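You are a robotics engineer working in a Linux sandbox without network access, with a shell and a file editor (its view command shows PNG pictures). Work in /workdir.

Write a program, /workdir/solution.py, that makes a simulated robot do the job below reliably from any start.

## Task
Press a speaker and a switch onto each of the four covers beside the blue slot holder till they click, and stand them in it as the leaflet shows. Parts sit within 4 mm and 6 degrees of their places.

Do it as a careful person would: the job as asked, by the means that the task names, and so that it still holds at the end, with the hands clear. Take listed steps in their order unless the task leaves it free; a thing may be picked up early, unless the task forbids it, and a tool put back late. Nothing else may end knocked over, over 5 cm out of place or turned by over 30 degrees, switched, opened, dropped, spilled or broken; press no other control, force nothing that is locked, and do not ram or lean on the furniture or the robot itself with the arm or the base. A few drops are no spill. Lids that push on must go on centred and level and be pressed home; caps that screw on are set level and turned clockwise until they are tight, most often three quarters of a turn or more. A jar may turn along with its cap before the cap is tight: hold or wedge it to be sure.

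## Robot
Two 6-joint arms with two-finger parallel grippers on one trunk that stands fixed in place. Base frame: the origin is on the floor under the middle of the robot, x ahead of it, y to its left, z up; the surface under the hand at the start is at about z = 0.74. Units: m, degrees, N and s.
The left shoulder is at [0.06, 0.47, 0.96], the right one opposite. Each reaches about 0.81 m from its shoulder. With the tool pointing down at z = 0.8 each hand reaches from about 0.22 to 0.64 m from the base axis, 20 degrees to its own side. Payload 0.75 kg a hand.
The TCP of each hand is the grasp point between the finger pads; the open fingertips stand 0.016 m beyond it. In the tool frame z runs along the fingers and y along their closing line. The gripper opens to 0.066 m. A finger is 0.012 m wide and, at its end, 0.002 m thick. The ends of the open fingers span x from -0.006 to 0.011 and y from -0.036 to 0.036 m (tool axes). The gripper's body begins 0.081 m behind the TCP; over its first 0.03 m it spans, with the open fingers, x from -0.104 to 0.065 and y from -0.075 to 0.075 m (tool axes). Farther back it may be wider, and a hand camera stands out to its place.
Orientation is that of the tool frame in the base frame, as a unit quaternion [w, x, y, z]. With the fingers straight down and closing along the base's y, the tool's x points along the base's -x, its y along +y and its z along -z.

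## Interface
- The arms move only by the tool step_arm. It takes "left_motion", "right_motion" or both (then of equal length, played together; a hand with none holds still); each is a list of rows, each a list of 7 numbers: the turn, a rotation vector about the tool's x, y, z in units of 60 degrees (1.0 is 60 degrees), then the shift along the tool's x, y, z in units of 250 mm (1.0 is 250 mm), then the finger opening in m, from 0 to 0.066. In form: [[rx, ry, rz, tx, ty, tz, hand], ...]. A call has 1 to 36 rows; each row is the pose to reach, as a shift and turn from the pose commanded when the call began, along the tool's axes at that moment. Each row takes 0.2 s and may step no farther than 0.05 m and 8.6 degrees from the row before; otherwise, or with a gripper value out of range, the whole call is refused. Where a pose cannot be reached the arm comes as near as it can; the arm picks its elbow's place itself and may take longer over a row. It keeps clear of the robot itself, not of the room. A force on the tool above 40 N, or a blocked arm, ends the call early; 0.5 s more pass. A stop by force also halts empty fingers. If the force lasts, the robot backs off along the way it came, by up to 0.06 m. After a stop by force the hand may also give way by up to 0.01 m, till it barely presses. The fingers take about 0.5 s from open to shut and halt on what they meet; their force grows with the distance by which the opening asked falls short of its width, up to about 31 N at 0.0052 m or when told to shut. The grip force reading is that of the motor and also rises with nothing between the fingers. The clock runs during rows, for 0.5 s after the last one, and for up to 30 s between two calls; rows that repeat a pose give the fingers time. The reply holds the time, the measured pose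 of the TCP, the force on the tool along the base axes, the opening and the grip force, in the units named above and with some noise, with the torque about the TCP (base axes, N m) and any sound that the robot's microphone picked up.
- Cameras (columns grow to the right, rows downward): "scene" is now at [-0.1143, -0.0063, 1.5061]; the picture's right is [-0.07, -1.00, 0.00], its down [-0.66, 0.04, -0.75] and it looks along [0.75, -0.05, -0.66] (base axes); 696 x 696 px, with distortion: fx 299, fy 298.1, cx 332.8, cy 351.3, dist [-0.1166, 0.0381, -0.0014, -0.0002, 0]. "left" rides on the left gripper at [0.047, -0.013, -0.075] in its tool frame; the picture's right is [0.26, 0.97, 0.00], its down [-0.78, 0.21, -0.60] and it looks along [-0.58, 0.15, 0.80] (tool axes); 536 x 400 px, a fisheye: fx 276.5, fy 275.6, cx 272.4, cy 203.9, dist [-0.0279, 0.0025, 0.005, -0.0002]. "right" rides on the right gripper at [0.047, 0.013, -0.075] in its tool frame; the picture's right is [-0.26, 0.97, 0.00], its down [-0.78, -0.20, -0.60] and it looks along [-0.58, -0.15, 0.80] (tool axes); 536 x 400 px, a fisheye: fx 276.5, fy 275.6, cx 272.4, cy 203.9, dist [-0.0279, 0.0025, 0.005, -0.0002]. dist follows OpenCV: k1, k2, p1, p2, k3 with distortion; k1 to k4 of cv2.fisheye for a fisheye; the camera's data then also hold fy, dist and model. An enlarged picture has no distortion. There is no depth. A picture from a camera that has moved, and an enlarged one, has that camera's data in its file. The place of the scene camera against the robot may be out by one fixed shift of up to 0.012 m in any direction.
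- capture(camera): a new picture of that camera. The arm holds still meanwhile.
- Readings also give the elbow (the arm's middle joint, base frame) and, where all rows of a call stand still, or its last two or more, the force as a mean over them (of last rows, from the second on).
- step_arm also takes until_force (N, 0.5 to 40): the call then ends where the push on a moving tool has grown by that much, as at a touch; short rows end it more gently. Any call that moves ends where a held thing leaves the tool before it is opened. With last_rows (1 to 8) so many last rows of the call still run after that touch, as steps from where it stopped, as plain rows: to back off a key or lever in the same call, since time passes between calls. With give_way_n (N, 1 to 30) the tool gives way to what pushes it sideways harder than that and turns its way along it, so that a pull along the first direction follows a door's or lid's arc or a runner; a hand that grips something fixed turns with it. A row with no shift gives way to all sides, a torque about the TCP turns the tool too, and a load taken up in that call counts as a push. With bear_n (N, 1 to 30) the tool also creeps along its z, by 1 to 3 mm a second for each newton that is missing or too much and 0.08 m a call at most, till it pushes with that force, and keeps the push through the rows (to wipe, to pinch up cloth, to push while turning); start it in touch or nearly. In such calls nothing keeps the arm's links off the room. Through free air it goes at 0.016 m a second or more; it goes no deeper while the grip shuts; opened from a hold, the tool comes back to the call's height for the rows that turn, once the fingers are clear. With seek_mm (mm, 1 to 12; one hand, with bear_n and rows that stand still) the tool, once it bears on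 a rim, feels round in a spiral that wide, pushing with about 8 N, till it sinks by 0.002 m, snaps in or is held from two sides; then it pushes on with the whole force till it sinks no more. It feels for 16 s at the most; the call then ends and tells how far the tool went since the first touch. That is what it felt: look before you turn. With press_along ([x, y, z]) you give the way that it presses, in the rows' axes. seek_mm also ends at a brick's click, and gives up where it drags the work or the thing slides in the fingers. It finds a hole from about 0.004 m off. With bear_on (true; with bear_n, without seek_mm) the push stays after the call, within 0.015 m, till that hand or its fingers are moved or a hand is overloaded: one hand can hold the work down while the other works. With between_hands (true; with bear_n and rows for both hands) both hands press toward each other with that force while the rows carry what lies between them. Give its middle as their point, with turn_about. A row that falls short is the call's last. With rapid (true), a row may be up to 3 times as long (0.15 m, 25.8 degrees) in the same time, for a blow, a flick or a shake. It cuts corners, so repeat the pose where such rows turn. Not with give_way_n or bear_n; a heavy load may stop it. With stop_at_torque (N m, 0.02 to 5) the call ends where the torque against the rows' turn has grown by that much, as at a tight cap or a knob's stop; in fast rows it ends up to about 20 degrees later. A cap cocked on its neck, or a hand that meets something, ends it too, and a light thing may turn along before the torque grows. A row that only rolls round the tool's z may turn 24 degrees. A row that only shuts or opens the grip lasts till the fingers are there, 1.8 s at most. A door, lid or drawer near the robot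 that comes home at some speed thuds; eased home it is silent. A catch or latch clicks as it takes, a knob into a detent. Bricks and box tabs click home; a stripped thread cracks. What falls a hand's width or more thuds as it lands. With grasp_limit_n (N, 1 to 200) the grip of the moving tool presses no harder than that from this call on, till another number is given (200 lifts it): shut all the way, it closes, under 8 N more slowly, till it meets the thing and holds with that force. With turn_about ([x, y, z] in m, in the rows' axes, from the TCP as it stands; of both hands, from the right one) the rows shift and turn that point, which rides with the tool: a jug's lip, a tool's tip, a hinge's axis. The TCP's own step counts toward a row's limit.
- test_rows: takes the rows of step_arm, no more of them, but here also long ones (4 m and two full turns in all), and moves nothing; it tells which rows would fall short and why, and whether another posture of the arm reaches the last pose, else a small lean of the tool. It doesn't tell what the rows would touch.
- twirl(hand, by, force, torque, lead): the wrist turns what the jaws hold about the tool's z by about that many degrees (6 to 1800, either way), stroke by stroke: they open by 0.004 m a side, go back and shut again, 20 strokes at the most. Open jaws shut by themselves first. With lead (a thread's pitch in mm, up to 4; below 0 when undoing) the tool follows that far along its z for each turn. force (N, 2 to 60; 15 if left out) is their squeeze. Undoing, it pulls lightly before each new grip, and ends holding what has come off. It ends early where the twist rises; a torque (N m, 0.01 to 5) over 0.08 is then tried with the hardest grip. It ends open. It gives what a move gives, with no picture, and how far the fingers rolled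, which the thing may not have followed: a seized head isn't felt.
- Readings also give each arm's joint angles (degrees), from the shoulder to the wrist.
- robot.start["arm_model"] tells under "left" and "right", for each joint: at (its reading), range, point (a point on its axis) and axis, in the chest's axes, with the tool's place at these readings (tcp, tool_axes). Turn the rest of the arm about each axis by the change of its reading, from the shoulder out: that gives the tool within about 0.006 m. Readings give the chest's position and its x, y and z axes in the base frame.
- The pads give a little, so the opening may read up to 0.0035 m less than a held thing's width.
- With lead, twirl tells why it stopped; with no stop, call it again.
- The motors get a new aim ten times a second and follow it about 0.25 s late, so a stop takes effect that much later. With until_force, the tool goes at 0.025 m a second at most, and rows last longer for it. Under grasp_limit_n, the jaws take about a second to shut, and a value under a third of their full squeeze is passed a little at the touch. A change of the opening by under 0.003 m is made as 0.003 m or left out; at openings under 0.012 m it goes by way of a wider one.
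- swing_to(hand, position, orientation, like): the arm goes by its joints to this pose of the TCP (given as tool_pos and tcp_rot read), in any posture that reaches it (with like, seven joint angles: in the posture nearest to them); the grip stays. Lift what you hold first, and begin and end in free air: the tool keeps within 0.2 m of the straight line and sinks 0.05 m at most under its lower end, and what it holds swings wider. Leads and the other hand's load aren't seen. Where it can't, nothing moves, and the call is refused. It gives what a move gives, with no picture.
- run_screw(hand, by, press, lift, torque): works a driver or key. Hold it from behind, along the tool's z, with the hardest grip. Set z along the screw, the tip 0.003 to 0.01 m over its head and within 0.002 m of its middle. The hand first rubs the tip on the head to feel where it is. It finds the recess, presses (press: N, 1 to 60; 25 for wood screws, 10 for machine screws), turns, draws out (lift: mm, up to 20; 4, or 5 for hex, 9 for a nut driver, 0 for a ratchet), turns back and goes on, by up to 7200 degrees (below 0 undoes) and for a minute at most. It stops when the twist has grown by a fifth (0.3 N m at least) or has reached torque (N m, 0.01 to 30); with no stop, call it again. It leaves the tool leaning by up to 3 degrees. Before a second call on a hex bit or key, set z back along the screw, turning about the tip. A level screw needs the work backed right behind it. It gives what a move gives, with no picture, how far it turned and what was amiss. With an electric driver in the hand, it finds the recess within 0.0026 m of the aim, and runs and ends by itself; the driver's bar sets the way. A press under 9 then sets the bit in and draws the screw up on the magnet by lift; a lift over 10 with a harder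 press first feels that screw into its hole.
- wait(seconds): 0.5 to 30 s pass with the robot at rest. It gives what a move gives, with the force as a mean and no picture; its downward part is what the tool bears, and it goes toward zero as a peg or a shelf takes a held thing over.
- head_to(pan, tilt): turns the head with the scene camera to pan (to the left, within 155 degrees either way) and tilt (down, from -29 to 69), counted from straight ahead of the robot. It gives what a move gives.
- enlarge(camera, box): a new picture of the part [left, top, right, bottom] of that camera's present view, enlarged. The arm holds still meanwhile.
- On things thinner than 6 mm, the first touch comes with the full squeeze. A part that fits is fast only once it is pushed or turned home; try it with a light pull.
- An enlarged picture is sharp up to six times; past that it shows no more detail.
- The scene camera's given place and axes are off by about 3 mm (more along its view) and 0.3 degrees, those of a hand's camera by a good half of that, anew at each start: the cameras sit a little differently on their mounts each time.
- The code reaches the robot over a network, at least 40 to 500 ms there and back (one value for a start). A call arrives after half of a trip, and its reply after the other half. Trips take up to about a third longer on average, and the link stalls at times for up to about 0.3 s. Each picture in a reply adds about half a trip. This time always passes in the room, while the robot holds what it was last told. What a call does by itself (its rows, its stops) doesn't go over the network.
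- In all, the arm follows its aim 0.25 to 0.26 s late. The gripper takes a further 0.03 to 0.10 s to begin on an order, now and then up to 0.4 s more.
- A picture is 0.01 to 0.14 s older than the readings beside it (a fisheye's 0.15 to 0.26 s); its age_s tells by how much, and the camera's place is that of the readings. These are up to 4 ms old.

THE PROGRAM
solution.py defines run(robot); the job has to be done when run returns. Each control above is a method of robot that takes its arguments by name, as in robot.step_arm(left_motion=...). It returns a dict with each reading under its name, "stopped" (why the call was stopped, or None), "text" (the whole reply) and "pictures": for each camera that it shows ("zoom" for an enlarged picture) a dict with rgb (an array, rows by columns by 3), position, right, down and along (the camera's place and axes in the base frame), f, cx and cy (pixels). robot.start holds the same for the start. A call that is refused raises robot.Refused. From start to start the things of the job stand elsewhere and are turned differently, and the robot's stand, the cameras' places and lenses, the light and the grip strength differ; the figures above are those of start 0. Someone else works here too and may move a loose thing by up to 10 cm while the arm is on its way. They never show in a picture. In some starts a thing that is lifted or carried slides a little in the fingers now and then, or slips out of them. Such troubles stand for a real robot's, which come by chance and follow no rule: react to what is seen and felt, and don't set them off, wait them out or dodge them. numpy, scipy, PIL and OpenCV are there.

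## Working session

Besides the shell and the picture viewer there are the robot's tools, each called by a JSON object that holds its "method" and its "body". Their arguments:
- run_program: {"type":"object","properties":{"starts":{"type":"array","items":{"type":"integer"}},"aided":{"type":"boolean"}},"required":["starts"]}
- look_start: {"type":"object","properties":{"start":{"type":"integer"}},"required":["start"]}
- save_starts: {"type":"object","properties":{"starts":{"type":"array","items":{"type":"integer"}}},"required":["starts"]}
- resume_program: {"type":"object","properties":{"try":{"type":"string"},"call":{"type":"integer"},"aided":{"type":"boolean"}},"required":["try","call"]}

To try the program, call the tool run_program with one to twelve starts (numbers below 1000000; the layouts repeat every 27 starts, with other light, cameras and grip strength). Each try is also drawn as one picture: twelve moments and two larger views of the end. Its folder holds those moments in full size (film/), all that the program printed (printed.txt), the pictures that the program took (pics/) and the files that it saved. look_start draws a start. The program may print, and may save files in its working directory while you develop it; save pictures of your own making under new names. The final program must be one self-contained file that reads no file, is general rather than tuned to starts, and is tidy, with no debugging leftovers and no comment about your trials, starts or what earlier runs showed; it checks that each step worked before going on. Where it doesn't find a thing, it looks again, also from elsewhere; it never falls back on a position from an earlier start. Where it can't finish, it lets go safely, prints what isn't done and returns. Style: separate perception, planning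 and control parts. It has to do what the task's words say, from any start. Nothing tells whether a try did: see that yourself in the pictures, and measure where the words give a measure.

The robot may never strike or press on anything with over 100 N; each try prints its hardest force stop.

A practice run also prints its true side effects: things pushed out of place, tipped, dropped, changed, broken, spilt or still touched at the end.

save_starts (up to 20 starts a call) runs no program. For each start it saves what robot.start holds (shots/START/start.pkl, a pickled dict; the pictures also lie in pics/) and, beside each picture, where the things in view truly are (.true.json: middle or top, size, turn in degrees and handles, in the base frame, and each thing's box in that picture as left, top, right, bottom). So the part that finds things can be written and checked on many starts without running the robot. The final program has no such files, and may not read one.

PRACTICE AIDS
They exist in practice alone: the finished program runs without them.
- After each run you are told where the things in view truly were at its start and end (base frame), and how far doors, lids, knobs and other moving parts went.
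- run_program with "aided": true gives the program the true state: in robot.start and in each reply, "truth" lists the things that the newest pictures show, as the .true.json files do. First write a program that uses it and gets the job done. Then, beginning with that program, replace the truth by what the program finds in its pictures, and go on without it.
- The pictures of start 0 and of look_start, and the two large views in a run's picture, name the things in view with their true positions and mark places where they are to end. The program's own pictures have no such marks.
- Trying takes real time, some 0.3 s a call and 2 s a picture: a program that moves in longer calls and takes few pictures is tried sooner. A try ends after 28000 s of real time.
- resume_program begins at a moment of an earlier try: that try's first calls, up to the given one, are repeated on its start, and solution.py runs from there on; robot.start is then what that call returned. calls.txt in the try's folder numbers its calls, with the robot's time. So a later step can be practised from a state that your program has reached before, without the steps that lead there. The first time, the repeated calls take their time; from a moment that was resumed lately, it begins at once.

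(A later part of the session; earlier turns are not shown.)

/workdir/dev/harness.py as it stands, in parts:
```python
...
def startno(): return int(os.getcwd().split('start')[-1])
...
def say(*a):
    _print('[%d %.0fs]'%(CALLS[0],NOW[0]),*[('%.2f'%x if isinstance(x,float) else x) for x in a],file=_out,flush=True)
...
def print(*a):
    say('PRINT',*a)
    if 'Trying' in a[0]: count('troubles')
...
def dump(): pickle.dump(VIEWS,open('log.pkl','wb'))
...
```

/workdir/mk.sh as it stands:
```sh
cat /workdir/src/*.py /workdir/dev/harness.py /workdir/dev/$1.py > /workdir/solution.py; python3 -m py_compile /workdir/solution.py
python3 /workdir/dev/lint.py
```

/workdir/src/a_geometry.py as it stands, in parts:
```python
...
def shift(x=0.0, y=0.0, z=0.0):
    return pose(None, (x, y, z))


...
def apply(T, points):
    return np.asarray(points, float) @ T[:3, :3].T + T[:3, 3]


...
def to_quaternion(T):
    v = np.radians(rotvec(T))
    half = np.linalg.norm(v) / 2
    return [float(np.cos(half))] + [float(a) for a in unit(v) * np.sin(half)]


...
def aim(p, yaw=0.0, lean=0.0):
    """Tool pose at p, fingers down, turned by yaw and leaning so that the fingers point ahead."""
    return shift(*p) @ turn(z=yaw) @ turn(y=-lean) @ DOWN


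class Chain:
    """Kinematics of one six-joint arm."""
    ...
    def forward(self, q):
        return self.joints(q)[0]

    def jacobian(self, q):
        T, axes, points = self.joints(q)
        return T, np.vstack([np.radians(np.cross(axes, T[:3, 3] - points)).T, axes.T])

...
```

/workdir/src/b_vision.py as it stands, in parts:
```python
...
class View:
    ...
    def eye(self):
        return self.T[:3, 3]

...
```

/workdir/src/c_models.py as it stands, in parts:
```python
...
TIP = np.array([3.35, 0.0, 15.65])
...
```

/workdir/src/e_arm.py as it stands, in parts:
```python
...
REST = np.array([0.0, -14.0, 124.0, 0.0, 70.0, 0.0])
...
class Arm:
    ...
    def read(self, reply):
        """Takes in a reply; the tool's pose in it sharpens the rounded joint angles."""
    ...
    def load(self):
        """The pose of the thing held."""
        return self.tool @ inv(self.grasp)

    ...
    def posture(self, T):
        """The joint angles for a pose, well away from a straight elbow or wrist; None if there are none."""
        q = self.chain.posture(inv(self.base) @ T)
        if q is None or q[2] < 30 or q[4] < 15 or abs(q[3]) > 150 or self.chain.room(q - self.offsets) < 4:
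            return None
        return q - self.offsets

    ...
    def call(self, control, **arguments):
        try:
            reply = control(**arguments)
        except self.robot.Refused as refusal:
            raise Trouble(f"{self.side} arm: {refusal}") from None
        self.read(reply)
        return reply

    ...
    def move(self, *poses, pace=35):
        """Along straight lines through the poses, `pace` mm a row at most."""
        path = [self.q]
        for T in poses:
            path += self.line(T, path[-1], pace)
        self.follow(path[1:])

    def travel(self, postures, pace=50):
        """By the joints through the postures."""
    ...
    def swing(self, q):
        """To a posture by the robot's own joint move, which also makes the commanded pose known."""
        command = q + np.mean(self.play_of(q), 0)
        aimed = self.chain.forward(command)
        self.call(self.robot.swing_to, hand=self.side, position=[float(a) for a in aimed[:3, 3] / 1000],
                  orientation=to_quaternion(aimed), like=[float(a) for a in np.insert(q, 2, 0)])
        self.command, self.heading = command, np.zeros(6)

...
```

```bash
cd /workdir && cat src/a_geometry.py | sed -n 1,200p; cat dev/x31.py; cat dev/nud.py; cat dev/l.sh; cat dev/sum.py
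```

```text
"""Fits a speaker and a switch to each of four covers and stands the covers in the slot holder."""
import contextlib
import functools
import itertools

import cv2
import numpy as np
from numpy.lib.stride_tricks import sliding_window_view
from scipy.ndimage import gaussian_filter1d, map_coordinates
from scipy.optimize import least_squares
from scipy.sparse import csr_matrix

# ======================================================================================
# Geometry. Lengths are in mm and angles in degrees; a pose is a 4 x 4 matrix.
# ======================================================================================

TABLE = 740.0
SIDES = ("left", "right")


def rot(vector):
    return cv2.Rodrigues(np.radians(np.asarray(vector, float)))[0]


def rotvec(R):
    R = R[:3, :3]
    w = np.array([R[2, 1] - R[1, 2], R[0, 2] - R[2, 0], R[1, 0] - R[0, 1]]) / 2
    s, c = np.linalg.norm(w), (np.trace(R) - 1) / 2
    if c < -0.99:
        return np.degrees(cv2.Rodrigues(np.ascontiguousarray(R))[0].ravel())
    return np.degrees(w * (np.arctan2(s, c) / s if s > 1e-12 else 1.0))


def pose(R=None, p=(0, 0, 0)):
    T = np.eye(4)
    if R is not None:
        T[:3, :3] = R[:3, :3]
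    T[:3, 3] = p
    return T


def shift(x=0.0, y=0.0, z=0.0):
    return pose(None, (x, y, z))


def turn(x=0.0, y=0.0, z=0.0):
    return pose(rot((x, y, z)))


def step(x):
    return pose(rot(x[3:6]), x[:3])


def unstep(T):
    return np.r_[T[:3, 3], rotvec(T)]


def inv(T):
    return pose(T[:3, :3].T, -T[:3, :3].T @ T[:3, 3])


def apply(T, points):
    return np.asarray(points, float) @ T[:3, :3].T + T[:3, 3]


def blend(A, B, t):
    return pose(A[:3, :3] @ rot(t * rotvec(inv(A) @ B)), (1 - t) * A[:3, 3] + t * B[:3, 3])


def gap(A, B):
    """Distance and angle between two poses."""
    return np.linalg.norm(A[:3, 3] - B[:3, 3]), np.linalg.norm(rotvec(inv(A) @ B))


def alike(A, B, limits):
    """Whether two poses lie within a distance and an angle of each other."""
    return np.all(np.less(gap(A, B), limits))


def unlike(poses, count, limits):
    """The first so many of the poses that are not alike."""
    found = []
    for T in poses:
        if len(found) < count and not any(alike(T, other, limits) for other in found):
            found.append(T)
    return found


def unit(v):
    return v / (np.linalg.norm(v, axis=-1, keepdims=True) + 1e-12)


def square_up(M):
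    u, _, vt = np.linalg.svd(np.asarray(M, float))
    return u @ vt


def flat(x, y, yaw, z=TABLE):
    return shift(x, y, z) @ turn(z=yaw)


def yaw_of(T):
    return np.degrees(np.arctan2(T[1, 0], T[0, 0]))


def wrap(angle):
    return (angle + 180.0) % 360.0 - 180.0


def from_quaternion(q):
    q = unit(np.asarray(q, float))
    return rot(unit(q[1:]) * 2 * np.degrees(np.arctan2(np.linalg.norm(q[1:]), q[0])))


def to_quaternion(T):
    v = np.radians(rotvec(T))
    half = np.linalg.norm(v) / 2
    return [float(np.cos(half))] + [float(a) for a in unit(v) * np.sin(half)]


def angle_between(a, b):
    return np.degrees(np.arccos(np.clip(unit(np.asarray(a, float)) @ unit(np.asarray(b, float)), -1, 1)))


def turning(a, b):
    """The least turn that takes the direction a to the direction b."""
    return pose(rot(unit(np.cross(a, b)) * angle_between(a, b)))


UP = np.array([0.0, 0.0, 1.0])
ALL_AXES = np.eye(3)
DOWN = turn(y=180)


def aim(p, yaw=0.0, lean=0.0):
    """Tool pose at p, fingers down, turned by yaw and leaning so that the fingers point ahead."""
    return shift(*p) @ turn(z=yaw) @ turn(y=-lean) @ DOWN


class Chain:
    """Kinematics of one six-joint arm."""
    USED = [0, 1, 3, 4, 5, 6]

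    def __init__(self, model, chest):
        chest = 1000 * np.asarray(chest, float)
        self.at = np.array(model["at"], float)[self.USED]
        self.limits = np.array(model["range"], float)[self.USED]
        self.points = 1000 * np.array(model["point"], float)[self.USED] + chest
        self.axes = unit(np.array(model["axis"], float)[self.USED])
        self.tool = pose(square_up(np.array(model["tool_axes"]).T), 1000 * np.array(model["tcp"]) + chest)
        tool, axes, points = self.joints(np.zeros(6))
        self.shoulder, self.wrist, self.handedness = points[1], apply(inv(tool), points[4]), np.sign(axes[0, 2])
        self.upper_arm, self.forearm = (complex(*link[::-2]) for link in (points[2] - points[1], points[4] - points[2]))

    def joints(self, q):
        """The tool's pose, and each joint's axis and a point on it."""
        T, axes, points = np.eye(4), [], []
        for axis, point, angle in zip(self.axes, self.points, q - self.at):
            axes.append(T[:3, :3] @ axis)
            points.append(apply(T, point))
            R = rot(axis * angle)
            T = T @ pose(R, point - R @ point)
        return T @ self.tool, np.array(axes), np.array(points)

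    def forward(self, q):
        return self.joints(q)[0]

    def jacobian(self, q):
        T, axes, points = self.joints(q)
        return T, np.vstack([np.radians(np.cross(axes, T[:3, 3] - points)).T, axes.T])

    def inverse(self, target, q):
        """Joint angles for a pose, nearest to q; None where it is out of reach."""
        q = np.array(q, float)
        for _ in range(40):
            T, J = self.jacobian(q)
            error = np.r_[target[:3, 3] - T[:3, 3], rotvec(target[:3, :3] @ T[:3, :3].T)]
            if np.abs(error).max() < 1e-3:
                return q
            change = np.linalg.solve(J.T @ J + 1e-4 * np.eye(6), J.T @ error)
            q += change * min(1.0, 20 / np.abs(change).max())
        return None

    def posture(self, target):
        """Joint angles for a pose with the elbow up and the wrist bent forward; None where it is out of reach."""
        x, y, z = apply(target, self.wrist) - self.shoulder
        a, b, out = self.upper_arm, self.forearm, complex(z, np.hypot(x, y))
        cosine = (abs(out) ** 2 - abs(a) ** 2 - abs(b) ** 2) / (2 * abs(a * b))
        if abs(cosine) > 1:
            return None
        swivel, elbow = np.arctan2(y, x), np.arccos(cosine) + np.angle(a / b)
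        shoulder = np.angle(out / (a + b * np.exp(1j * elbow)))
        M = rot((0, -np.degrees(shoulder + elbow), 0)) @ rot((0, 0, -np.degrees(swivel))) @ target[:3, :3]
        rolls = self.handedness * np.array([swivel, np.arctan2(M[1, 2], M[0, 2]), np.arctan2(M[2, 1], -M[2, 0])])
        return np.degrees([rolls[0], shoulder, elbow, rolls[1], np.arccos(np.clip(M[2, 2], -1, 1)), rolls[2]])

    def room(self, q):
        """Degrees left to the nearest joint limit."""
        return np.minimum(q - self.limits[:, 0], self.limits[:, 1] - q).min()

def experiment(robot):
    arm=Arm(robot,'left' if startno()%2==0 else 'right'); arm.swing(REST)
    T=aim((365,0,800),90,0); q=arm.posture(shift(z=45)@T); arm.travel([q]); arm.move(T,pace=20); D=[]; E=np.eye(6)
    def do(d,amp,n=1):
        q0=arm.q.copy(); c0=arm.command.copy(); arm.send([c0+d+amp*E[5],c0+d]*n); D.append((c0,q0,arm.command.copy(),arm.q.copy(),arm.force))
        say(amp,np.array(d).round(2)[1:5],'dq',(arm.q-q0).round(2)[1:5],'lag',(arm.command-arm.q).round(2)[1:5])
    for amp in (1.5,4):
        do(0*E[0],amp)
        for a in [0.1]*5+[-0.1]*6+[0.3,-0.3]: do(a*E[4],amp)
    for a in [0.2]*4+[-0.2]*5: do(a*E[3],2)
    for a in [0.15]*6: do(a*E[1],2)
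    pickle.dump(D,open('D.pkl','wb'))
import sys,glob,re
import numpy as np
np.set_printoptions(precision=2,suppress=True)
R=[]
for d in sorted(glob.glob('/workdir/runs/%s_start*'%sys.argv[1])):
    L=open(d+'/log.txt').read().split('\n'); k=0; ctx=''
    for l in L:
        m=re.search(r'(COME_TO|TAKE_COVER|LAY|TAKE|LOWER_INTO|DRAG_COVER|HAND_OVER) [lrc]',l)
        if m: ctx=m.group(1)
        m=re.search(r'go (\w+) \[(.*?)\] err.* q \[(.*)\]',l)
        if m: k=0; p=np.array(m.group(2).split(),float); q=np.array(m.group(3).split(),float)
        m=re.search(r'nudge (\w+) \[(.*?)\] left \[(.*?)\]',l)
        if m and ctx in('COME_TO','TAKE','TAKE_COVER') and p[2]<790:
            w,e=(np.array(m.group(i).split(),float) for i in (2,3)); r=p[:2]-(60,470 if m.group(1)=='left' else -470); r/=np.linalg.norm(r); B=np.array([[r[0],r[1],0],[-r[1],r[0],0],[0,0,1]])
            R.append(np.r_[k,B@w,-B@e,q[2]]); k+=1
R=np.array(R)
def show(n,m): 
    if m.sum(): print('%-28s'%n,m.sum(),'mean',R[m,4:7].mean(0),'std',R[m,4:7].std(0),'med|.|',np.median(abs(R[m,4:7]),0))
down=R[:,3]<-1.5
show('first',down&(R[:,0]==0)); show('later down',down&(R[:,0]>0)); show('level',R[:,3]>-0.5); show('short',(R[:,3]<-0.5)&~down)
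for a,b in ((-9,-1.2),(-1.2,-0.4),(-0.4,0.4),(0.4,1.2),(1.2,9)): show('later down radial %g..%g'%(a,b),down&(R[:,0]>0)&(R[:,1]>a)&(R[:,1]<=b))
for a,b in ((0,55),(55,70),(70,200)): show('later down elbow %g..%g'%(a,b),down&(R[:,0]>0)&(R[:,7]>a)&(R[:,7]<=b))
# usage: l.sh RUN from to [all]
awk -v a=$2 -v b=$3 '{n=substr($1,2)+0; if(n>=a&&n<=b) print}' /workdir/runs/$1/log.txt | if [ -z "$4" ]; then grep -v "nudge\|  go \|kept\|SOUND snap\|it sank"; else cat; fi | sed 's/  */ /g; s/silver power //; s/green safe //; s/bare safe //' | cut -c1-${W:-150}
import sys,glob,re,json
for d in sorted(glob.glob('/workdir/runs/%s_start*'%sys.argv[1]),key=lambda d:int(d.split('start')[-1])):
    L=open(d+'/log.txt').read().split('\n'); print('==',d.split('/')[-1],L[-2][:40])
    for i,l in enumerate(L):
        if re.search(r'PRINT|Traceback|Error|REFUSED|STOP (?!.*it sank and bears)|SOUND (?!snap)|press \w+ False|NONE|SLIDE_STANDING l|SET_DOWN [lr]|XXX|-> \((clear|put)',l): print('  ',l[:170])
    print('   stand err',*[l.split('->')[1].split()[0] for l in L if 'MEASURE_STANDING ->' in l])
```

```bash
cd /workdir && cat src/b_vision.py; cat dev/lib.py | head -80
```

```text
# ======================================================================================
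# Perception, part 1: cameras and the fitting of edge models to pictures.
# ======================================================================================

class View:
    """A picture with its lens and the pose T of its camera."""

    def __init__(self, data):
        self.rgb = np.asarray(data["rgb"], np.float32)[..., :3]
        self.f = np.array([data["f"], data.get("fy", data["f"])], float)
        self.c = np.array([data["cx"], data["cy"]], float) - 0.5
        self.lens = data.get("model")
        self.dist = np.array(data.get("dist", []), float)
        axes = square_up(np.array([data["right"], data["down"], data["along"]]).T)
        self.T = pose(axes, 1000 * np.array(data["position"], float))
        self.screens = []

    @property
    def eye(self):
        return self.T[:3, 3]

    def pixels(self, points):
        X = apply(inv(self.T), points)
        if self.lens == "fisheye":
            r = np.hypot(X[..., 0], X[..., 1]) + 1e-9
            t = np.arctan2(r, X[..., 2])
            xy = X[..., :2] * (t * np.polyval(np.r_[self.dist[::-1], 1], t * t) / r)[..., None]
        else:
            xy = X[..., :2] / np.maximum(X[..., 2:], 0.1)
            if self.dist.any():
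                k1, k2, p1, p2, k3 = self.dist
                x, y = xy[..., 0], xy[..., 1]
                r2 = x * x + y * y
                g = 1 + r2 * (k1 + r2 * (k2 + r2 * k3))
                xy = np.stack([x * g + 2 * p1 * x * y + p2 * (r2 + 2 * x * x),
                               y * g + p1 * (r2 + 2 * y * y) + 2 * p2 * x * y], -1)
        return xy * self.f + self.c

    def rays(self, pixels):
        """Directions through the pixels of a picture without distortion."""
        xy = (np.asarray(pixels, float) - self.c) / self.f
        return unit(np.concatenate([xy, np.ones_like(xy[..., :1])], -1)) @ self.T[:3, :3].T

    def on_level(self, pixels, z):
        rays = self.rays(pixels)
        return self.eye + rays * (z - self.eye[2]) / rays[..., 2:]

    def shows(self, points, border=3):
        """Which points lie in the picture with none of the screens before them."""
        uv = self.pixels(points)
        seen = ((uv > border) & (uv < np.array(self.rgb.shape[1::-1]) - 1 - border)).all(-1)
        seen &= apply(inv(self.T), points)[..., 2] > 5
        for screen in self.screens:
            seen &= ~screen.hides(self.eye, points)
        return seen

    def colours(self, pixels):
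        return np.stack([sample(self.rgb[..., k], pixels) for k in range(3)], -1)

    def rectified(self, T, xs, ys):
        """The picture as it lies on the xy plane of the pose T."""
        grid = np.stack(np.broadcast_arrays(xs[None, :], ys[:, None], 0.0), -1)
        uv = self.pixels(apply(T, grid)).astype(np.float32)
        return cv2.remap(self.rgb, uv[..., 0], uv[..., 1], cv2.INTER_LINEAR)


def sample(image, pixels):
    return map_coordinates(image, [pixels[..., 1], pixels[..., 0]], order=1, mode="nearest")


class Solid:
    """A convex body: all points with normals . point <= offsets."""

    def __init__(self, normals, offsets):
        self.normals, self.offsets = np.asarray(normals, float), np.asarray(offsets, float)

    @staticmethod
    def box(low, high):
        return Solid(np.vstack([np.eye(3), -np.eye(3)]), np.r_[high, -np.asarray(low, float)])

    @staticmethod
    def disc(centre, radius, z0, z1):
        normals = circle((0, 0, 0), 1.0, 16)[0]
        return Solid(np.vstack([normals, [0, 0, 1], [0, 0, -1]]), np.r_[normals[:, :2] @ centre + radius, z1, -z0])

    def placed(self, T):
        normals = self.normals @ T[:3, :3].T
        return Solid(normals, self.offsets + normals @ T[:3, 3])

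    def grown(self, by):
        return Solid(self.normals, self.offsets + by * np.linalg.norm(self.normals, axis=1))

    def distance(self, points):
        return ((points @ self.normals.T - self.offsets) / np.linalg.norm(self.normals, axis=1)).max(-1)

    def span(self, eye, directions):
        """Where the rays enter and leave the body, in lengths of their directions."""
        speed = directions @ self.normals.T
        t = (self.offsets - self.normals @ eye) / np.where(np.abs(speed) < 1e-9, 1e-9, speed)
        return np.where(speed <= -1e-9, t, 0).max(-1), np.where(speed > -1e-9, t, 1e9).min(-1)

    def hides(self, eye, points):
        enter, leave = self.span(eye, points - eye)
        return enter < np.minimum(leave, 1)


def segment(a, b, spacing):
    a, b = np.asarray(a, float), np.asarray(b, float)
    n = max(1, round(np.linalg.norm(b - a) / spacing))
    return a + (b - a) * ((np.arange(n) + 0.5) / n)[:, None], np.tile(unit(b - a), (n, 1))


def circle(centre, radius, n, start=0.0, end=360.0):
    a = np.radians(start + (end - start) * (np.arange(n) + 0.5) / n)
    return (centre + radius * np.c_[np.cos(a), np.sin(a), 0 * a],
            np.c_[-np.sin(a), np.cos(a), 0 * a] * np.sign(end - start))


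def join(parts):
    return tuple(np.vstack(column) for column in zip(*parts))


def distinct(points, tangents, eye, spacing):
    """The edge points that neither run toward the eye nor fall on another edge as seen from there."""
    axes = facing(eye)[:3, :2] @ (1, 1j)
    at, along = points @ axes * np.linalg.norm(eye) / np.linalg.norm(points - eye, axis=1), tangents @ axes
    kept = np.flatnonzero(np.abs(along) > 0.3)
    at, length, along = at[kept], np.abs(along[kept]), along[kept] / np.abs(along[kept])
    apart = (at[None] - at[:, None]) / along[:, None]
    same = ((np.abs(apart.imag) < 0.3 * spacing) & (np.abs(apart.real) < 0.6 * spacing * length[:, None])
            & (np.abs((along[None] / along[:, None]).imag) < 0.5))
    kept = kept[~np.triu(same, 1).any(0)]
    return points[kept], tangents[kept]


def greenness(rgb):
    return rgb[..., 1:2] - 0.75 * rgb[..., 0:1]


def blueness(rgb):
    return 200 * (rgb[..., 2:3] - rgb[..., 1:2]) / (rgb[..., 2:3] + rgb[..., 1:2] + 10)


def brightness(rgb):
    return rgb.mean(-1, keepdims=True)


def strongest_colour(rgb):
    return rgb.max(-1, keepdims=True)


def colour(rgb):
    return rgb / np.sqrt(3)


def find_edges(view, points, tangents, reach, offset, channel=colour, polarity=0, least=4.0):
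    """Looks across each model edge for the strongest step in the picture.

    Polarity +1 asks for a rise toward the outside of an outline that runs anticlockwise.
    Gives the pixels found, the directions across the edges, and the steps (0 where none).
    """
    uv = view.pixels(points) + offset
    along = unit(view.pixels(points + 0.05 * tangents) + offset - uv)
    across = np.c_[-along[:, 1], along[:, 0]]
    steps = np.arange(-reach - 3, reach + 3.01, 0.5)
    lines = uv[:, None] + steps[:, None] * across[:, None]
    profile = channel(np.mean([view.colours(lines + s * along[:, None]) for s in (-1.3, 0, 1.3)], 0))
    slope = 2 * gaussian_filter1d(profile, 2, axis=1, order=1, mode="nearest")
    slope = polarity * slope[..., 0] if polarity else np.linalg.norm(slope, axis=-1)
    peaks = (slope[:, 6:-6] >= slope[:, 5:-7]) & (slope[:, 6:-6] >= slope[:, 7:-5])
    merit = np.sqrt(np.maximum(slope[:, 6:-6], 0)) * peaks * (1 - 0.6 * (steps[6:-6] / reach) ** 2)
    rows, best = np.arange(len(uv)), merit.argmax(1) + 6
    a, b, c = (slope[rows, best + k] for k in (-1, 0, 1))
    found = steps[best] + 0.25 * np.clip((a - c) / np.minimum(a - 2 * b + c, -1e-9), -1, 1)
    return uv + found[:, None] * across, across, b * (merit.max(1) > 0) * (b > least)


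def edge_directions(image, faint=3.0):
    """The direction across the edge at each pixel, as a complex number of twice the angle and of length 0 to 1."""
    gx, gy = (cv2.Sobel(np.float32(image), cv2.CV_32F, *d, scale=0.125) for d in ((1, 0), (0, 1)))
    doubled = np.atleast_3d((gx + 1j * gy) ** 2).sum(-1)
    return np.complex64(doubled / (np.abs(doubled) + faint ** 2))


class EdgeMap:
    """The directions of a view's edges, blurred to `grain` pixels, for sliding a model over them."""

    def __init__(self, view, grain, channel=colour):
        self.view, self.grain = view, max(1.0, grain)
        image = channel(cv2.GaussianBlur(view.rgb, (0, 0), 0.5 * self.grain))
        self.directions = edge_directions(cv2.resize(image, None, fx=1 / self.grain, fy=1 / self.grain))

    def agreement(self, model, T, poses):
        """How well the model's edges, as seen at the pose T, agree with the picture at each of the poses."""
        view, directions = self.view, np.pad(self.directions, 1)
        points, tangents = join([group[:2] for group in model(apply(inv(T), view.eye))])
        seen = view.shows(apply(T, points))
        uv, ahead = (view.pixels(np.einsum("nij,kj->nki", poses[:, :3, :3], p[seen]) + poses[:, None, :3, 3])
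                     for p in (points, points + 0.05 * tangents))
        u, v = np.moveaxis(np.int32((uv + 0.5) / self.grain + 1), -1, 0)
        found = directions[np.clip(v, 0, directions.shape[0] - 1), np.clip(u, 0, directions.shape[1] - 1)]
        return -((unit(ahead - uv) @ (1, -1j)) ** 2 * found).real.sum(1)

    def slide(self, model, T, reach):
        """Shifts the pose across the line of sight by up to `reach` mm to where the model's edges agree best.

        Gives the agreement (1 at the most) and that pose.
        """
        view = self.view
        points, tangents = join([group[:2] for group in model(apply(inv(T), view.eye))])
        points, tangents = apply(T, points), tangents @ T[:3, :3].T
        seen = view.shows(points)
        if seen.sum() < 10:
            return 0.0, T
        uv = view.pixels(points[seen])
        along = unit(view.pixels(points[seen] + 0.05 * tangents[seen]) - uv) @ (1, 1j)
        scale = view.f[0] / self.grain / apply(inv(view.T), T[:3, 3])[2]
        n = int(np.ceil(reach * scale))
        windows = sliding_window_view(np.pad(self.directions, n + 1), (2 * n + 1, 2 * n + 1))
        u, v = np.int32((uv + 0.5) / self.grain + 1).T
        scores = -np.tensordot(np.complex64(along.conj() ** 2), windows[v, u], 1).real / len(u)
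        row, column = np.unravel_index(scores.argmax(), scores.shape)
        return float(scores.max()), shift(*view.T[:3, :2] @ (column - n, row - n) / scale) @ T


def facing(direction):
    """A turn that takes z to the direction."""
    z = unit(np.asarray(direction, float))
    x = unit(np.cross((0.01, 0.02, 1) if abs(z[2]) < 0.9 else (1, 0, 0), z))
    return pose(np.c_[x, np.cross(z, x), z])


class Templates:
    """The edges of a small model as seen from all sides, for finding it however it lies."""

    def __init__(self, model, middle, radius, grain, sides=220, rolls=32):
        self.grain, self.half = grain, int(radius / grain) + 1
        self.poses, cells, values = [], [], []
        for k in range(sides):
            z, a = (2 * k + 1) / sides - 1, 2.39996 * k
            side = inv(facing((np.sqrt(1 - z * z) * np.cos(a), np.sqrt(1 - z * z) * np.sin(a), z))) @ shift(*-middle)
            points, tangents = join([group[:2] for group in model(apply(inv(side), (0, 0, -140)))])
            points, tangents = apply(side, points)[:, :2] @ (1, 1j), (tangents @ side[:3, :3].T)[:, :2] @ (1, 1j)
            weights = -(tangents.conj() / (np.abs(tangents) + 1e-6)) ** 2 * np.abs(tangents)
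            weights /= np.abs(weights).sum() ** 0.6 * 100 ** 0.4
            for roll in np.arange(rolls) * 360 / rolls:
                spin = np.exp(1j * np.radians(roll))
                at = np.round(points * spin / grain) + self.half * (1 + 1j)
                self.poses.append(turn(z=roll) @ side)
                cells.append(np.int32(at.imag * (2 * self.half + 1) + at.real))
                values.append(np.complex64(weights / spin ** 2))
        self.matrix = csr_matrix((np.concatenate(values), np.concatenate(cells), np.cumsum([0, *map(len, cells)])),
                                 (len(cells), (2 * self.half + 1) ** 2))

    def search(self, view, point, reach, count):
        """The likeliest poses whose middle lies within `reach` mm of the point, unlike one another."""
        n, plane = int(reach / self.grain), shift(*point) @ facing(point - view.eye)
        fine = np.arange(-3 * (n + self.half) - 1, 3 * (n + self.half) + 2) * self.grain / 3
        image = cv2.GaussianBlur(colour(view.rectified(plane, fine, fine)), (0, 0), 1.2)[1::3, 1::3]
        windows = sliding_window_view(edge_directions(image), (2 * n + 1, 2 * n + 1)).reshape(-1, (2 * n + 1) ** 2)
        scores = (self.matrix @ windows).real
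        rows, columns = self.grain * (np.array(np.divmod(scores.argmax(1), 2 * n + 1)) - n)
        return unlike((plane @ shift(columns[k], rows[k]) @ self.poses[k]
                       for k in np.argsort(-scores.max(1))[:40 * count]), count, (3, 22))


class Matches:
    """Edges of a model at the pose T, matched to one view.

    A model is a function of the eye's place that gives groups of
    (points, tangents, channel, polarity, least step), all in the model's frame.
    """

    def __init__(self, view, model, T, reach, offset):
        self.view, self.looked = view, 0
        found = [(np.zeros((0, 3)), np.zeros((0, 2)), np.zeros((0, 2)))]
        for points, tangents, *how in model(apply(inv(T), view.eye)):
            seen = view.shows(apply(T, points))
            if seen.any():
                pixels, across, steps = find_edges(view, apply(T, points[seen]), tangents[seen] @ T[:3, :3].T,
                                                   reach, offset, *how)
                found.append((points[seen][steps > 0], pixels[steps > 0], across[steps > 0]))
                self.looked += seen.sum()
        self.points, self.pixels, self.across = join(found)

    def errors(self, T, offset):
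        return ((self.view.pixels(apply(T, self.points)) + offset - self.pixels) * self.across).sum(1)


class Fit:
    """The pose T that brings a model's edges onto those in the views.

    `slack` tells how far the pose may lie from the guess, in mm along and degrees about the model's
    axes; `reaches` are the widths of the searches, and `play` how far each view may be off, in pixels.
    """

    def __init__(self, views, model, guess, slack, reaches, play=0.0):
        slack = np.asarray(slack, float)
        x = np.zeros(6 + 2 * len(views))
        for reach in reaches:
            offsets = play * x[6:].reshape(-1, 2)
            self.matches = [Matches(view, model, guess @ step(x[:6] * slack), reach, offset)
                            for view, offset in zip(views, offsets)]

            def errors(x):
                T = guess @ step(x[:6] * slack)
                return np.concatenate([m.errors(T, play * own) for m, own in zip(self.matches, x[6:].reshape(-1, 2))])

            scale = max(0.3, reach / 5)
            for _ in range(4):
                e = errors(x)
                J = np.stack([(errors(x + 1e-3 * d) - e) * 1e3 for d in np.eye(len(x))], 1)
                weights = 1 / (scale ** 2 + e ** 2) / 4
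                normal = J.T @ (J * weights[:, None]) + np.eye(len(x))
                x = x - np.linalg.solve(normal, J.T @ (e * weights) + x)
        self.T, self.offsets = guess @ step(x[:6] * slack), play * x[6:].reshape(-1, 2)
        self.hits = int((np.abs(errors(x)) < 0.7).sum())
        self.share = self.hits / max(1, sum(m.looked for m in self.matches))
        self.covariance = np.linalg.inv(normal)[:6, :6] * np.outer(slack, slack)


import pickle,glob,json,sys,os,time
for _f in sorted(glob.glob('/workdir/src/*.py')): exec(compile(open(_f).read(),_f,'exec'))
np.set_printoptions(precision=2,suppress=True,linewidth=220)
def plot(series,w=400,h=300,title=''):
    im=np.full((h,w,3),255,np.uint8); X=np.concatenate([s[0] for s in series]);Y=np.concatenate([s[1] for s in series])
    x0,x1,y0,y1=X.min(),X.max()+1e-9,Y.min(),Y.max()+1e-9
    for k,(x,y) in enumerate(series):
        P=np.c_[10+(np.array(x)-x0)/(x1-x0)*(w-20),h-10-(np.array(y)-y0)/(y1-y0)*(h-35)].astype(np.int32); c=[(200,0,0),(0,130,0),(0,0,220),(0,0,0),(200,120,0),(150,0,150)][k%6]
        cv2.polylines(im,[P],False,c,1,cv2.LINE_AA)
        for p in P: cv2.circle(im,tuple(p),2,c,-1)
    cv2.putText(im,'%s x %.2f..%.2f y %.2f..%.2f'%(title,x0,x1,y0,y1),(5,15),0,0.45,(0,0,0)); return im
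def save(ims,cols=3,f='/tmp/m.png',size=None):
    if size: ims=[cv2.resize(i,(size,i.shape[0]*size//i.shape[1]),interpolation=cv2.INTER_AREA) for i in ims]
    h=max(i.shape[0] for i in ims); w=max(i.shape[1] for i in ims); cols=min(cols,len(ims))
    W=np.zeros((h*((len(ims)+cols-1)//cols),w*cols,3),np.uint8)
    for k,i in enumerate(ims): W[k//cols*h:k//cols*h+i.shape[0],k%cols*w:k%cols*w+i.shape[1]]=i
    cv2.imwrite(f,W[:,:,::-1])
def bright(rgb,g=1.8): return (255*np.clip(rgb/255.*g,0,1)**.7).astype(np.uint8)
def dots(im,pts,col=(255,0,0),scale=1,r=10):
    for p in pts:
        if np.all(abs(p)<3000): cv2.circle(im,tuple(int(x) for x in ((p+.5)*scale-.5)*16),r,col,-1,cv2.LINE_AA,4)
    return im
def picture(f):
    d=json.load(open(f[:-4]+'.json')); d['rgb']=cv2.imread(f)[:,:,::-1].copy(); return d
def views(run):
    LOG,V=pickle.load(open('/workdir/runs/%s/log.pkl'%run,'rb')); out={}
    F=[f for f in sorted(glob.glob('/workdir/runs/%s/pics/*_zoom.png'%run)) if json.load(open(f[:-4]+'.json'))['position'][2]<1.4]
    for (n,d),f in zip(V.items(),F[-len(V):]):
        v=View(picture(f)); v.T=d['T']; v.__dict__.update(tool=d['tool'],o=d['o'],h=d['h'],p=d['p'],q=d['q']); v.screens=[s.grown(.5).placed(d['tool']) for s in finger_solids(d['o'])]; out[n]=v
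    return out
def overlay(v,model,T,g=1.2,col=(255,0,0),im=None,r=9):
    im=bright(v.rgb,g) if im is None else im
    for P,*_ in model(apply(inv(T),v.eye)):
        P=apply(T,P); dots(im,v.pixels(P[v.shows(P)]),col,r=r)
    return im
def label(im,t): cv2.putText(im,str(t),(4,16),0,.55,(255,255,0),2); return im
def nviews(run):
    out={}
    for n,d in pickle.load(open('/workdir/runs/%s/log.pkl'%run,'rb')).items():
        v=View(dict(d['data'],rgb=cv2.imread('/workdir/runs/%s/v%d.png'%(run,n))[:,:,::-1])); v.__dict__.update({k:x for k,x in d.items() if k!='data'}); v.call=n
        if 'tool' in d: v.screens=[s.grown(.5).placed(d['tool']) for s in finger_solids(d['o'])]
        out[n]=v
    return out
```

```bash
cd /workdir && ls runs | tail -8; cut -c1-130 runs/038_start*/log.txt | sed 's/  */ /g' | awk 'NR>16 && NR<50'; cat runs/038_start0/calls.txt | tail -3
```

```text
036_start2
036_start3
036_start4
036_start5
036_start6
036_start7
037_start0
038_start0
[18 23s] 4 [0. 0. 0. 0.] dq [ 0.04 -0.01 -0.08 0.26] lag [-0.82 -0.29 -0.08 -0.03]
[19 24s] 4 [0. 0. 0. 0.1] dq [-0.01 -0.01 0.08 0.3 ] lag [-0.82 -0.28 -0.17 -0.23]
[20 25s] 4 [0. 0. 0. 0.1] dq [ 0.01 0.05 -0.1 -0.16] lag [-0.83 -0.34 -0.07 0.02]
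[21 26s] 4 [0. 0. 0. 0.1] dq [-0.02 -0. -0.01 0.3 ] lag [-0.81 -0.33 -0.06 -0.17]
[22 27s] 4 [0. 0. 0. 0.1] dq [ 0.06 -0. 0.01 -0.33] lag [-0.87 -0.33 -0.08 0.25]
[23 28s] 4 [0. 0. 0. 0.1] dq [ 0. -0.01 -0.02 0.29] lag [-0.88 -0.32 -0.06 0.06]
[24 29s] 4 [-0. -0. -0. -0.1] dq [-0.02 0.05 0.02 -0.04] lag [-0.86 -0.38 -0.08 0. ]
[25 30s] 4 [-0. -0. -0. -0.1] dq [ 0.03 -0.07 -0.04 -0.08] lag [-0.89 -0.31 -0.04 -0.01]
[26 31s] 4 [-0. -0. -0. -0.1] dq [ 0.01 0.03 -0.08 -0.14] lag [-0.91 -0.33 0.04 0.02]
[27 32s] 4 [-0. -0. -0. -0.1] dq [-0. 0.01 0.03 -0.08] lag [-0.9 -0.34 0.02 0.01]
[28 33s] 4 [-0. -0. -0. -0.1] dq [ 0.01 -0.01 0.08 -0.03] lag [-0.92 -0.33 -0.06 -0.07]
[29 34s] 4 [-0. -0. -0. -0.1] dq [ 0.01 -0.01 -0.1 -0.2 ] lag [-0.93 -0.33 0.03 0.03]
[30 35s] 4 [0. 0. 0. 0.3] dq [ 0.02 -0.04 0.11 0.46] lag [-0.95 -0.29 -0.08 -0.12]
[31 36s] 4 [-0. -0. -0. -0.3] dq [ 0.01 0. -0.1 -0.49] lag [-0.95 -0.29 0.02 0.07]
[32 37s] 2 [0. 0. 0.2 0. ] dq [ 0.01 0. 0.21 -0.01] lag [-0.96 -0.3 0.01 0.08]
[33 38s] 2 [0. 0. 0.2 0. ] dq [-0.01 -0. 0.17 -0.02] lag [-0.95 -0.29 0.04 0.09]
[34 39s] 2 [0. 0. 0.2 0. ] dq [ 0.03 -0.05 0.11 0.03] lag [-0.98 -0.24 0.13 0.06]
[35 40s] 2 [0. 0. 0.2 0. ] dq [ 0.01 -0.02 0.08 0.08] lag [-0.99 -0.22 0.24 -0.02]
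[36 41s] 2 [-0. -0. -0.2 -0. ] dq [ 0.01 0.01 0.01 -0.15] lag [-1. -0.23 0.04 0.13]
[37 42s] 2 [-0. -0. -0.2 -0. ] dq [ 0.01 0.08 -0.06 -0.21] lag [-1.01 -0.31 -0.1 0.34]
[38 43s] 2 [-0. -0. -0.2 -0. ] dq [ 0.01 0.02 -0.32 0.29] lag [-1.02 -0.32 0.02 0.05]
[39 44s] 2 [-0. -0. -0.2 -0. ] dq [-0.02 0.09 -0.03 -0.09] lag [-1. -0.41 -0.15 0.14]
[40 45s] 2 [-0. -0. -0.2 -0. ] dq [ 0.01 0.01 -0.07 0. ] lag [-1. -0.42 -0.28 0.14]
[41 46s] 2 [0.15 0. 0. 0. ] dq [ 0.03 -0.01 -0.32 -0.12] lag [-0.89 -0.41 0.04 0.26]
[42 47s] 2 [0.15 0. 0. 0. ] dq [ 0.01 -0.02 0.28 0.18] lag [-0.75 -0.39 -0.24 0.08]
[43 48s] 2 [0.15 0. 0. 0. ] dq [ 0.01 -0.09 -0.18 0.31] lag [-0.61 -0.29 -0.06 -0.23]
[44 49s] 2 [0.15 0. 0. 0. ] dq [ 0.22 -0.16 0. 0.12] lag [-0.67 -0.13 -0.06 -0.35]
[45 50s] 2 [0.15 0. 0. 0. ] dq [ 0.3 -0.15 0.01 0.06] lag [-0.82 0.02 -0.08 -0.4 ]
[46 51s] 2 [0.15 0. 0. 0. ] dq [-0.01 0.17 -0.02 -0.52] lag [-0.67 -0.16 -0.05 0.12]
[46 51s] END cpu 0.57
44 49.0 s step_arm
45 50.0 s step_arm
46 51.0 s step_arm
```

```bash
cd /workdir && cat > /tmp/t.py <<'E'
exec(open('/workdir/dev/lib.py').read())
S=pickle.load(open('/workdir/shots/0/start.pkl','rb')); ch=Chain(S['arm_model']['left'],S['chest position'])
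D=pickle.load(open('/workdir/runs/038_start0/D.pkl','rb'))
for c0,q0,c1,q1,F in D:
    p=lambda q: apply(ch.forward(q),TIP)
    r=p(q0)[:2]-ch.shoulder[:2]; r/=np.linalg.norm(r); B=np.array([[r[0],r[1],0],[-r[1],r[0],0],[0,0,1]])
    print((c1-c0).round(2)[1:5],'want',B@(p(c1)-p(c0)),'got',B@(p(q1)-p(q0)),'lag',B@(p(c1)-p(q1)))
print(q0, ch.jacobian(q0)[1][:3].T@B.T)
E
python3 /tmp/t.py
```

```text
[0. 0. 0. 0.] want [0. 0. 0.] got [-0.76  1.28 -2.26] lag [1.89 0.55 5.43]
[0.  0.  0.  0.1] want [-0.38 -0.   -0.01] got [-1.15  0.27 -1.74] lag [2.66 0.28 7.16]
[0.  0.  0.  0.1] want [-0.38 -0.   -0.01] got [-0.01 -0.01 -0.09] lag [2.3  0.29 7.24]
[0.  0.  0.  0.1] want [-0.38 -0.   -0.01] got [-0.59  0.03 -0.64] lag [2.51 0.26 7.88]
[0.  0.  0.  0.1] want [-0.38 -0.   -0.  ] got [-0.4  -0.02 -0.1 ] lag [2.54 0.28 7.98]
[0.  0.  0.  0.1] want [-0.38 -0.   -0.  ] got [-0.24  0.04 -0.09] lag [2.41 0.24 8.06]
[ 0.   0.   0.  -0.1] want [0.38 0.   0.  ] got [-0.56 -0.12 -0.02] lag [3.34 0.37 8.08]
[ 0.   0.   0.  -0.1] want [0.38 0.   0.  ] got [ 0.38  0.15 -0.01] lag [3.34 0.22 8.09]
[ 0.   0.   0.  -0.1] want [0.38 0.   0.01] got [ 0.79  0.2  -0.29] lag [2.92 0.03 8.38]
[ 0.   0.   0.  -0.1] want [0.38 0.   0.01] got [-1.4  -0.53 -0.33] lag [4.7  0.56 8.72]
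[ 0.   0.   0.  -0.1] want [0.38 0.   0.01] got [ 1.65  0.42 -0.26] lag [3.42 0.15 8.99]
[ 0.   0.   0.  -0.1] want [0.38 0.   0.01] got [-0.36 -0.15 -0.  ] lag [4.16 0.3  8.99]
[0.  0.  0.  0.3] want [-1.13 -0.   -0.02] got [-0.63 -0.51  0.4 ] lag [3.66 0.81 8.58]
[ 0.   0.   0.  -0.3] want [1.13 0.   0.02] got [ 1.65  0.26 -0.53] lag [3.14 0.56 9.13]
[0. 0. 0. 0.] want [0. 0. 0.] got [-1.09  0.17 -0.39] lag [4.24 0.39 9.51]
[0.  0.  0.  0.1] want [-0.38 -0.   -0.01] got [-1.08 -0.1   0.09] lag [4.94 0.48 9.42]
[0.  0.  0.  0.1] want [-0.38 -0.   -0.01] got [ 0.23  0.28 -0.41] lag [4.33 0.2  9.82]
[0.  0.  0.  0.1] want [-0.38 -0.   -0.01] got [-1.04  0.15  0.18] lag [4.99 0.05 9.63]
[0.  0.  0.  0.1] want [-0.38 -0.   -0.01] got [ 1.06 -0.41 -0.56] lag [ 3.55  0.46 10.18]
[0.  0.  0.  0.1] want [-0.38 -0.   -0.  ] got [-1.05  0.16 -0.01] lag [ 4.23  0.31 10.18]
[ 0.   0.   0.  -0.1] want [0.38 0.   0.  ] got [-0.1  -0.1  -0.09] lag [ 4.7   0.4  10.28]
[ 0.   0.   0.  -0.1] want [0.38 0.   0.01] got [0.6  0.12 0.01] lag [ 4.48  0.28 10.27]
[ 0.   0.   0.  -0.1] want [0.38 0.   0.01] got [ 0.32  0.37 -0.26] lag [ 4.53 -0.08 10.54]
[ 0.   0.   0.  -0.1] want [0.38 0.   0.01] got [ 0.29 -0.15 -0.  ] lag [ 4.62  0.07 10.55]
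[ 0.   0.   0.  -0.1] want [0.38 0.   0.01] got [ 0.09 -0.25 -0.08] lag [ 4.9   0.31 10.63]
[ 0.   0.   0.  -0.1] want [0.38 0.   0.01] got [ 0.76  0.41 -0.09] lag [ 4.51 -0.1  10.73]
[0.  0.  0.  0.3] want [-1.13 -0.   -0.02] got [-1.58 -0.54  0.01] lag [ 4.97  0.43 10.7 ]
[ 0.   0.   0.  -0.3] want [1.13 0.   0.02] got [ 1.81  0.24 -0.08] lag [ 4.28  0.21 10.81]
[0.  0.  0.2 0. ] want [ 0.   -0.71  0.01] got [-0.02 -0.64 -0.09] lag [ 4.3   0.14 10.9 ]
[0.  0.  0.2 0. ] want [ 0.01 -0.71  0.01] got [ 0.12 -0.46  0.11] lag [ 4.19 -0.11 10.8 ]
[0.  0.  0.2 0. ] want [ 0.01 -0.71  0.01] got [ 0.08 -0.52  0.  ] lag [ 4.12 -0.3  10.81]
[0.  0.  0.2 0. ] want [ 0.01 -0.71  0.01] got [-0.21 -0.28  0.01] lag [ 4.34 -0.73 10.81]
[ 0.   0.  -0.2  0. ] want [-0.01  0.71 -0.01] got [ 0.46  0.   -0.15] lag [ 3.88 -0.02 10.95]
[ 0.   0.  -0.2  0. ] want [-0.01  0.71 -0.01] got [ 0.34  0.04 -0.49] lag [ 3.53  0.66 11.43]
[ 0.   0.  -0.2  0. ] want [-0.01  0.71 -0.01] got [-1.24  1.18 -0.22] lag [ 4.76  0.18 11.63]
[ 0.   0.  -0.2  0. ] want [-0.    0.71 -0.01] got [-0.06  0.28 -0.21] lag [ 4.82  0.6  11.84]
[ 0.   0.  -0.2  0. ] want [-0.    0.71 -0.  ] got [-0.06  0.3  -0.1 ] lag [ 4.87  1.01 11.93]
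[0.15 0.   0.   0.  ] want [-0.46 -0.   -1.48] got [ 0.38  1.24 -0.29] lag [ 4.03 -0.23 10.74]
[0.15 0.   0.   0.  ] want [-0.46 -0.   -1.48] got [-0.57 -0.85  0.01] lag [4.14 0.61 9.25]
[0.15 0.   0.   0.  ] want [-0.46 -0.   -1.48] got [-0.67  0.6   0.38] lag [4.35 0.01 7.39]
[0.15 0.   0.   0.  ] want [-0.47 -0.   -1.47] got [-0.26 -0.2  -1.31] lag [4.14 0.21 7.22]
[0.15 0.   0.   0.  ] want [-0.47 -0.   -1.47] got [-0.39 -0.07 -2.19] lag [4.06 0.28 7.94]
[0.15 0.   0.   0.  ] want [-0.47 -0.   -1.47] got [ 1.03  0.39 -0.81] lag [ 2.56 -0.11  7.29]
[ 56.89  54.23  55.28  -0.19  71.87 147.21] [[ 0.03 -9.71  0.  ]
 [-3.02 -0.01 -9.71]
 [-5.23 -0.01 -4.85]
 [ 0.   -3.31 -0.01]
 [-3.48 -0.    0.09]
 [-0.   -0.    0.  ]]
```

```bash
cd /workdir && cat > dev/x32.py <<'E'
def experiment(robot):
    arm=Arm(robot,'left' if startno()%2==0 else 'right'); arm.swing(REST)
    T=aim((345,0 if startno()%2==0 else -60,762),90,0); q=arm.posture(shift(z=45)@T); arm.travel([q]); arm.move(T,pace=20); D=[]; E=np.eye(6)
    def do(d):
        q0=arm.q.copy(); c0=arm.command.copy(); c=c0+d; aimed=arm.chain.forward(c)
        try: r=arm.call(robot.swing_to,hand=arm.side,position=[float(a) for a in aimed[:3,3]/1000],orientation=to_quaternion(aimed),like=[float(a) for a in np.insert(c,2,0)])
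        except Trouble as t: say(t); return
        arm.command=c; D.append((c0,q0,arm.command.copy(),arm.q.copy(),arm.force))
        say(np.array(d).round(2)[1:5],'dq',(arm.q-q0).round(2)[1:5],'lag',(arm.command-arm.q).round(2)[1:5])
        if len(D)==1: say(r['text'])
    do(0*E[0]); do(0*E[0])
    for a in [0.1]*5+[-0.1]*6+[0.3,-0.3]: do(a*E[4])
    for a in [0.1]*4+[-0.1]*5: do(a*E[3])
    for a in [0.1]*8: do(a*E[1])
    for a in [0.1]*5+[-0.15]*8: do(a*E[2])
    pickle.dump(D,open('D.pkl','wb'))
E
sh mk.sh x32
```

```text
no attribute part size 1010
no attribute part shape 1011
```

{"method": "run_program", "body": {"starts": [0], "aided": true}}

```text
start 0: the program ran to its end; ended at 43 s after 48 calls; force stops 0; side effects: wj cover0 is still touched; picture: runs/039_start0/film.png
truly, at the start (base frame, m): bare safe cover middle [0.399, -0.056, 0.749], turned -87.0 degrees; bare safe cover middle [0.402, -0.232, 0.749], turned -159.0 degrees; bare safe cover middle [0.603, -0.055, 0.749], turned -84.0 degrees; bare safe cover middle [0.626, -0.212, 0.749], turned -93.0 degrees; green safe speaker middle [0.4, 0.172, 0.756], turned -90.0 degrees; silver power switch middle [0.307, 0.181, 0.743], turned -80.0 degrees; green safe speaker middle [0.4, 0.136, 0.756], turned -90.0 degrees; silver power switch middle [0.302, 0.112, 0.743], turned 73.0 degrees; green safe speaker middle [0.4, 0.1, 0.756], turned -90.0 degrees; silver power switch middle [0.302, 0.053, 0.743], turned 77.0 degrees; green safe speaker middle [0.4, 0.064, 0.756], turned -90.0 degrees; silver power switch middle [0.358, 0.064, 0.757], turned -90.0 degrees; white parts board middle [0.378, 0.118, 0.747], turned -90.0 degrees; grey tray middle [0.415,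 0.305, 0.751], turned -90.0 degrees
truly, at the end (base frame, m): bare safe cover middle [0.399, -0.057, 0.749], turned -87.0 degrees; bare safe cover middle [0.402, -0.232, 0.749], turned -159.0 degrees; bare safe cover middle [0.603, -0.055, 0.749], turned -84.0 degrees; bare safe cover middle [0.626, -0.212, 0.749], turned -93.0 degrees; green safe speaker middle [0.4, 0.172, 0.756], turned -90.0 degrees; silver power switch middle [0.307, 0.181, 0.743], turned -80.0 degrees; green safe speaker middle [0.4, 0.136, 0.756], turned -90.0 degrees; silver power switch middle [0.302, 0.112, 0.743], turned 73.0 degrees; green safe speaker middle [0.4, 0.1, 0.756], turned -90.0 degrees; silver power switch middle [0.302, 0.053, 0.743], turned 77.0 degrees; green safe speaker middle [0.4, 0.064, 0.756], turned -90.0 degrees; silver power switch middle [0.358, 0.064, 0.757], turned -90.0 degrees; white parts board middle [0.378, 0.118, 0.747], turned -90.0 degrees; grey tray middle [0.415, 0.305, 0.751], turned -90.0 degrees
```

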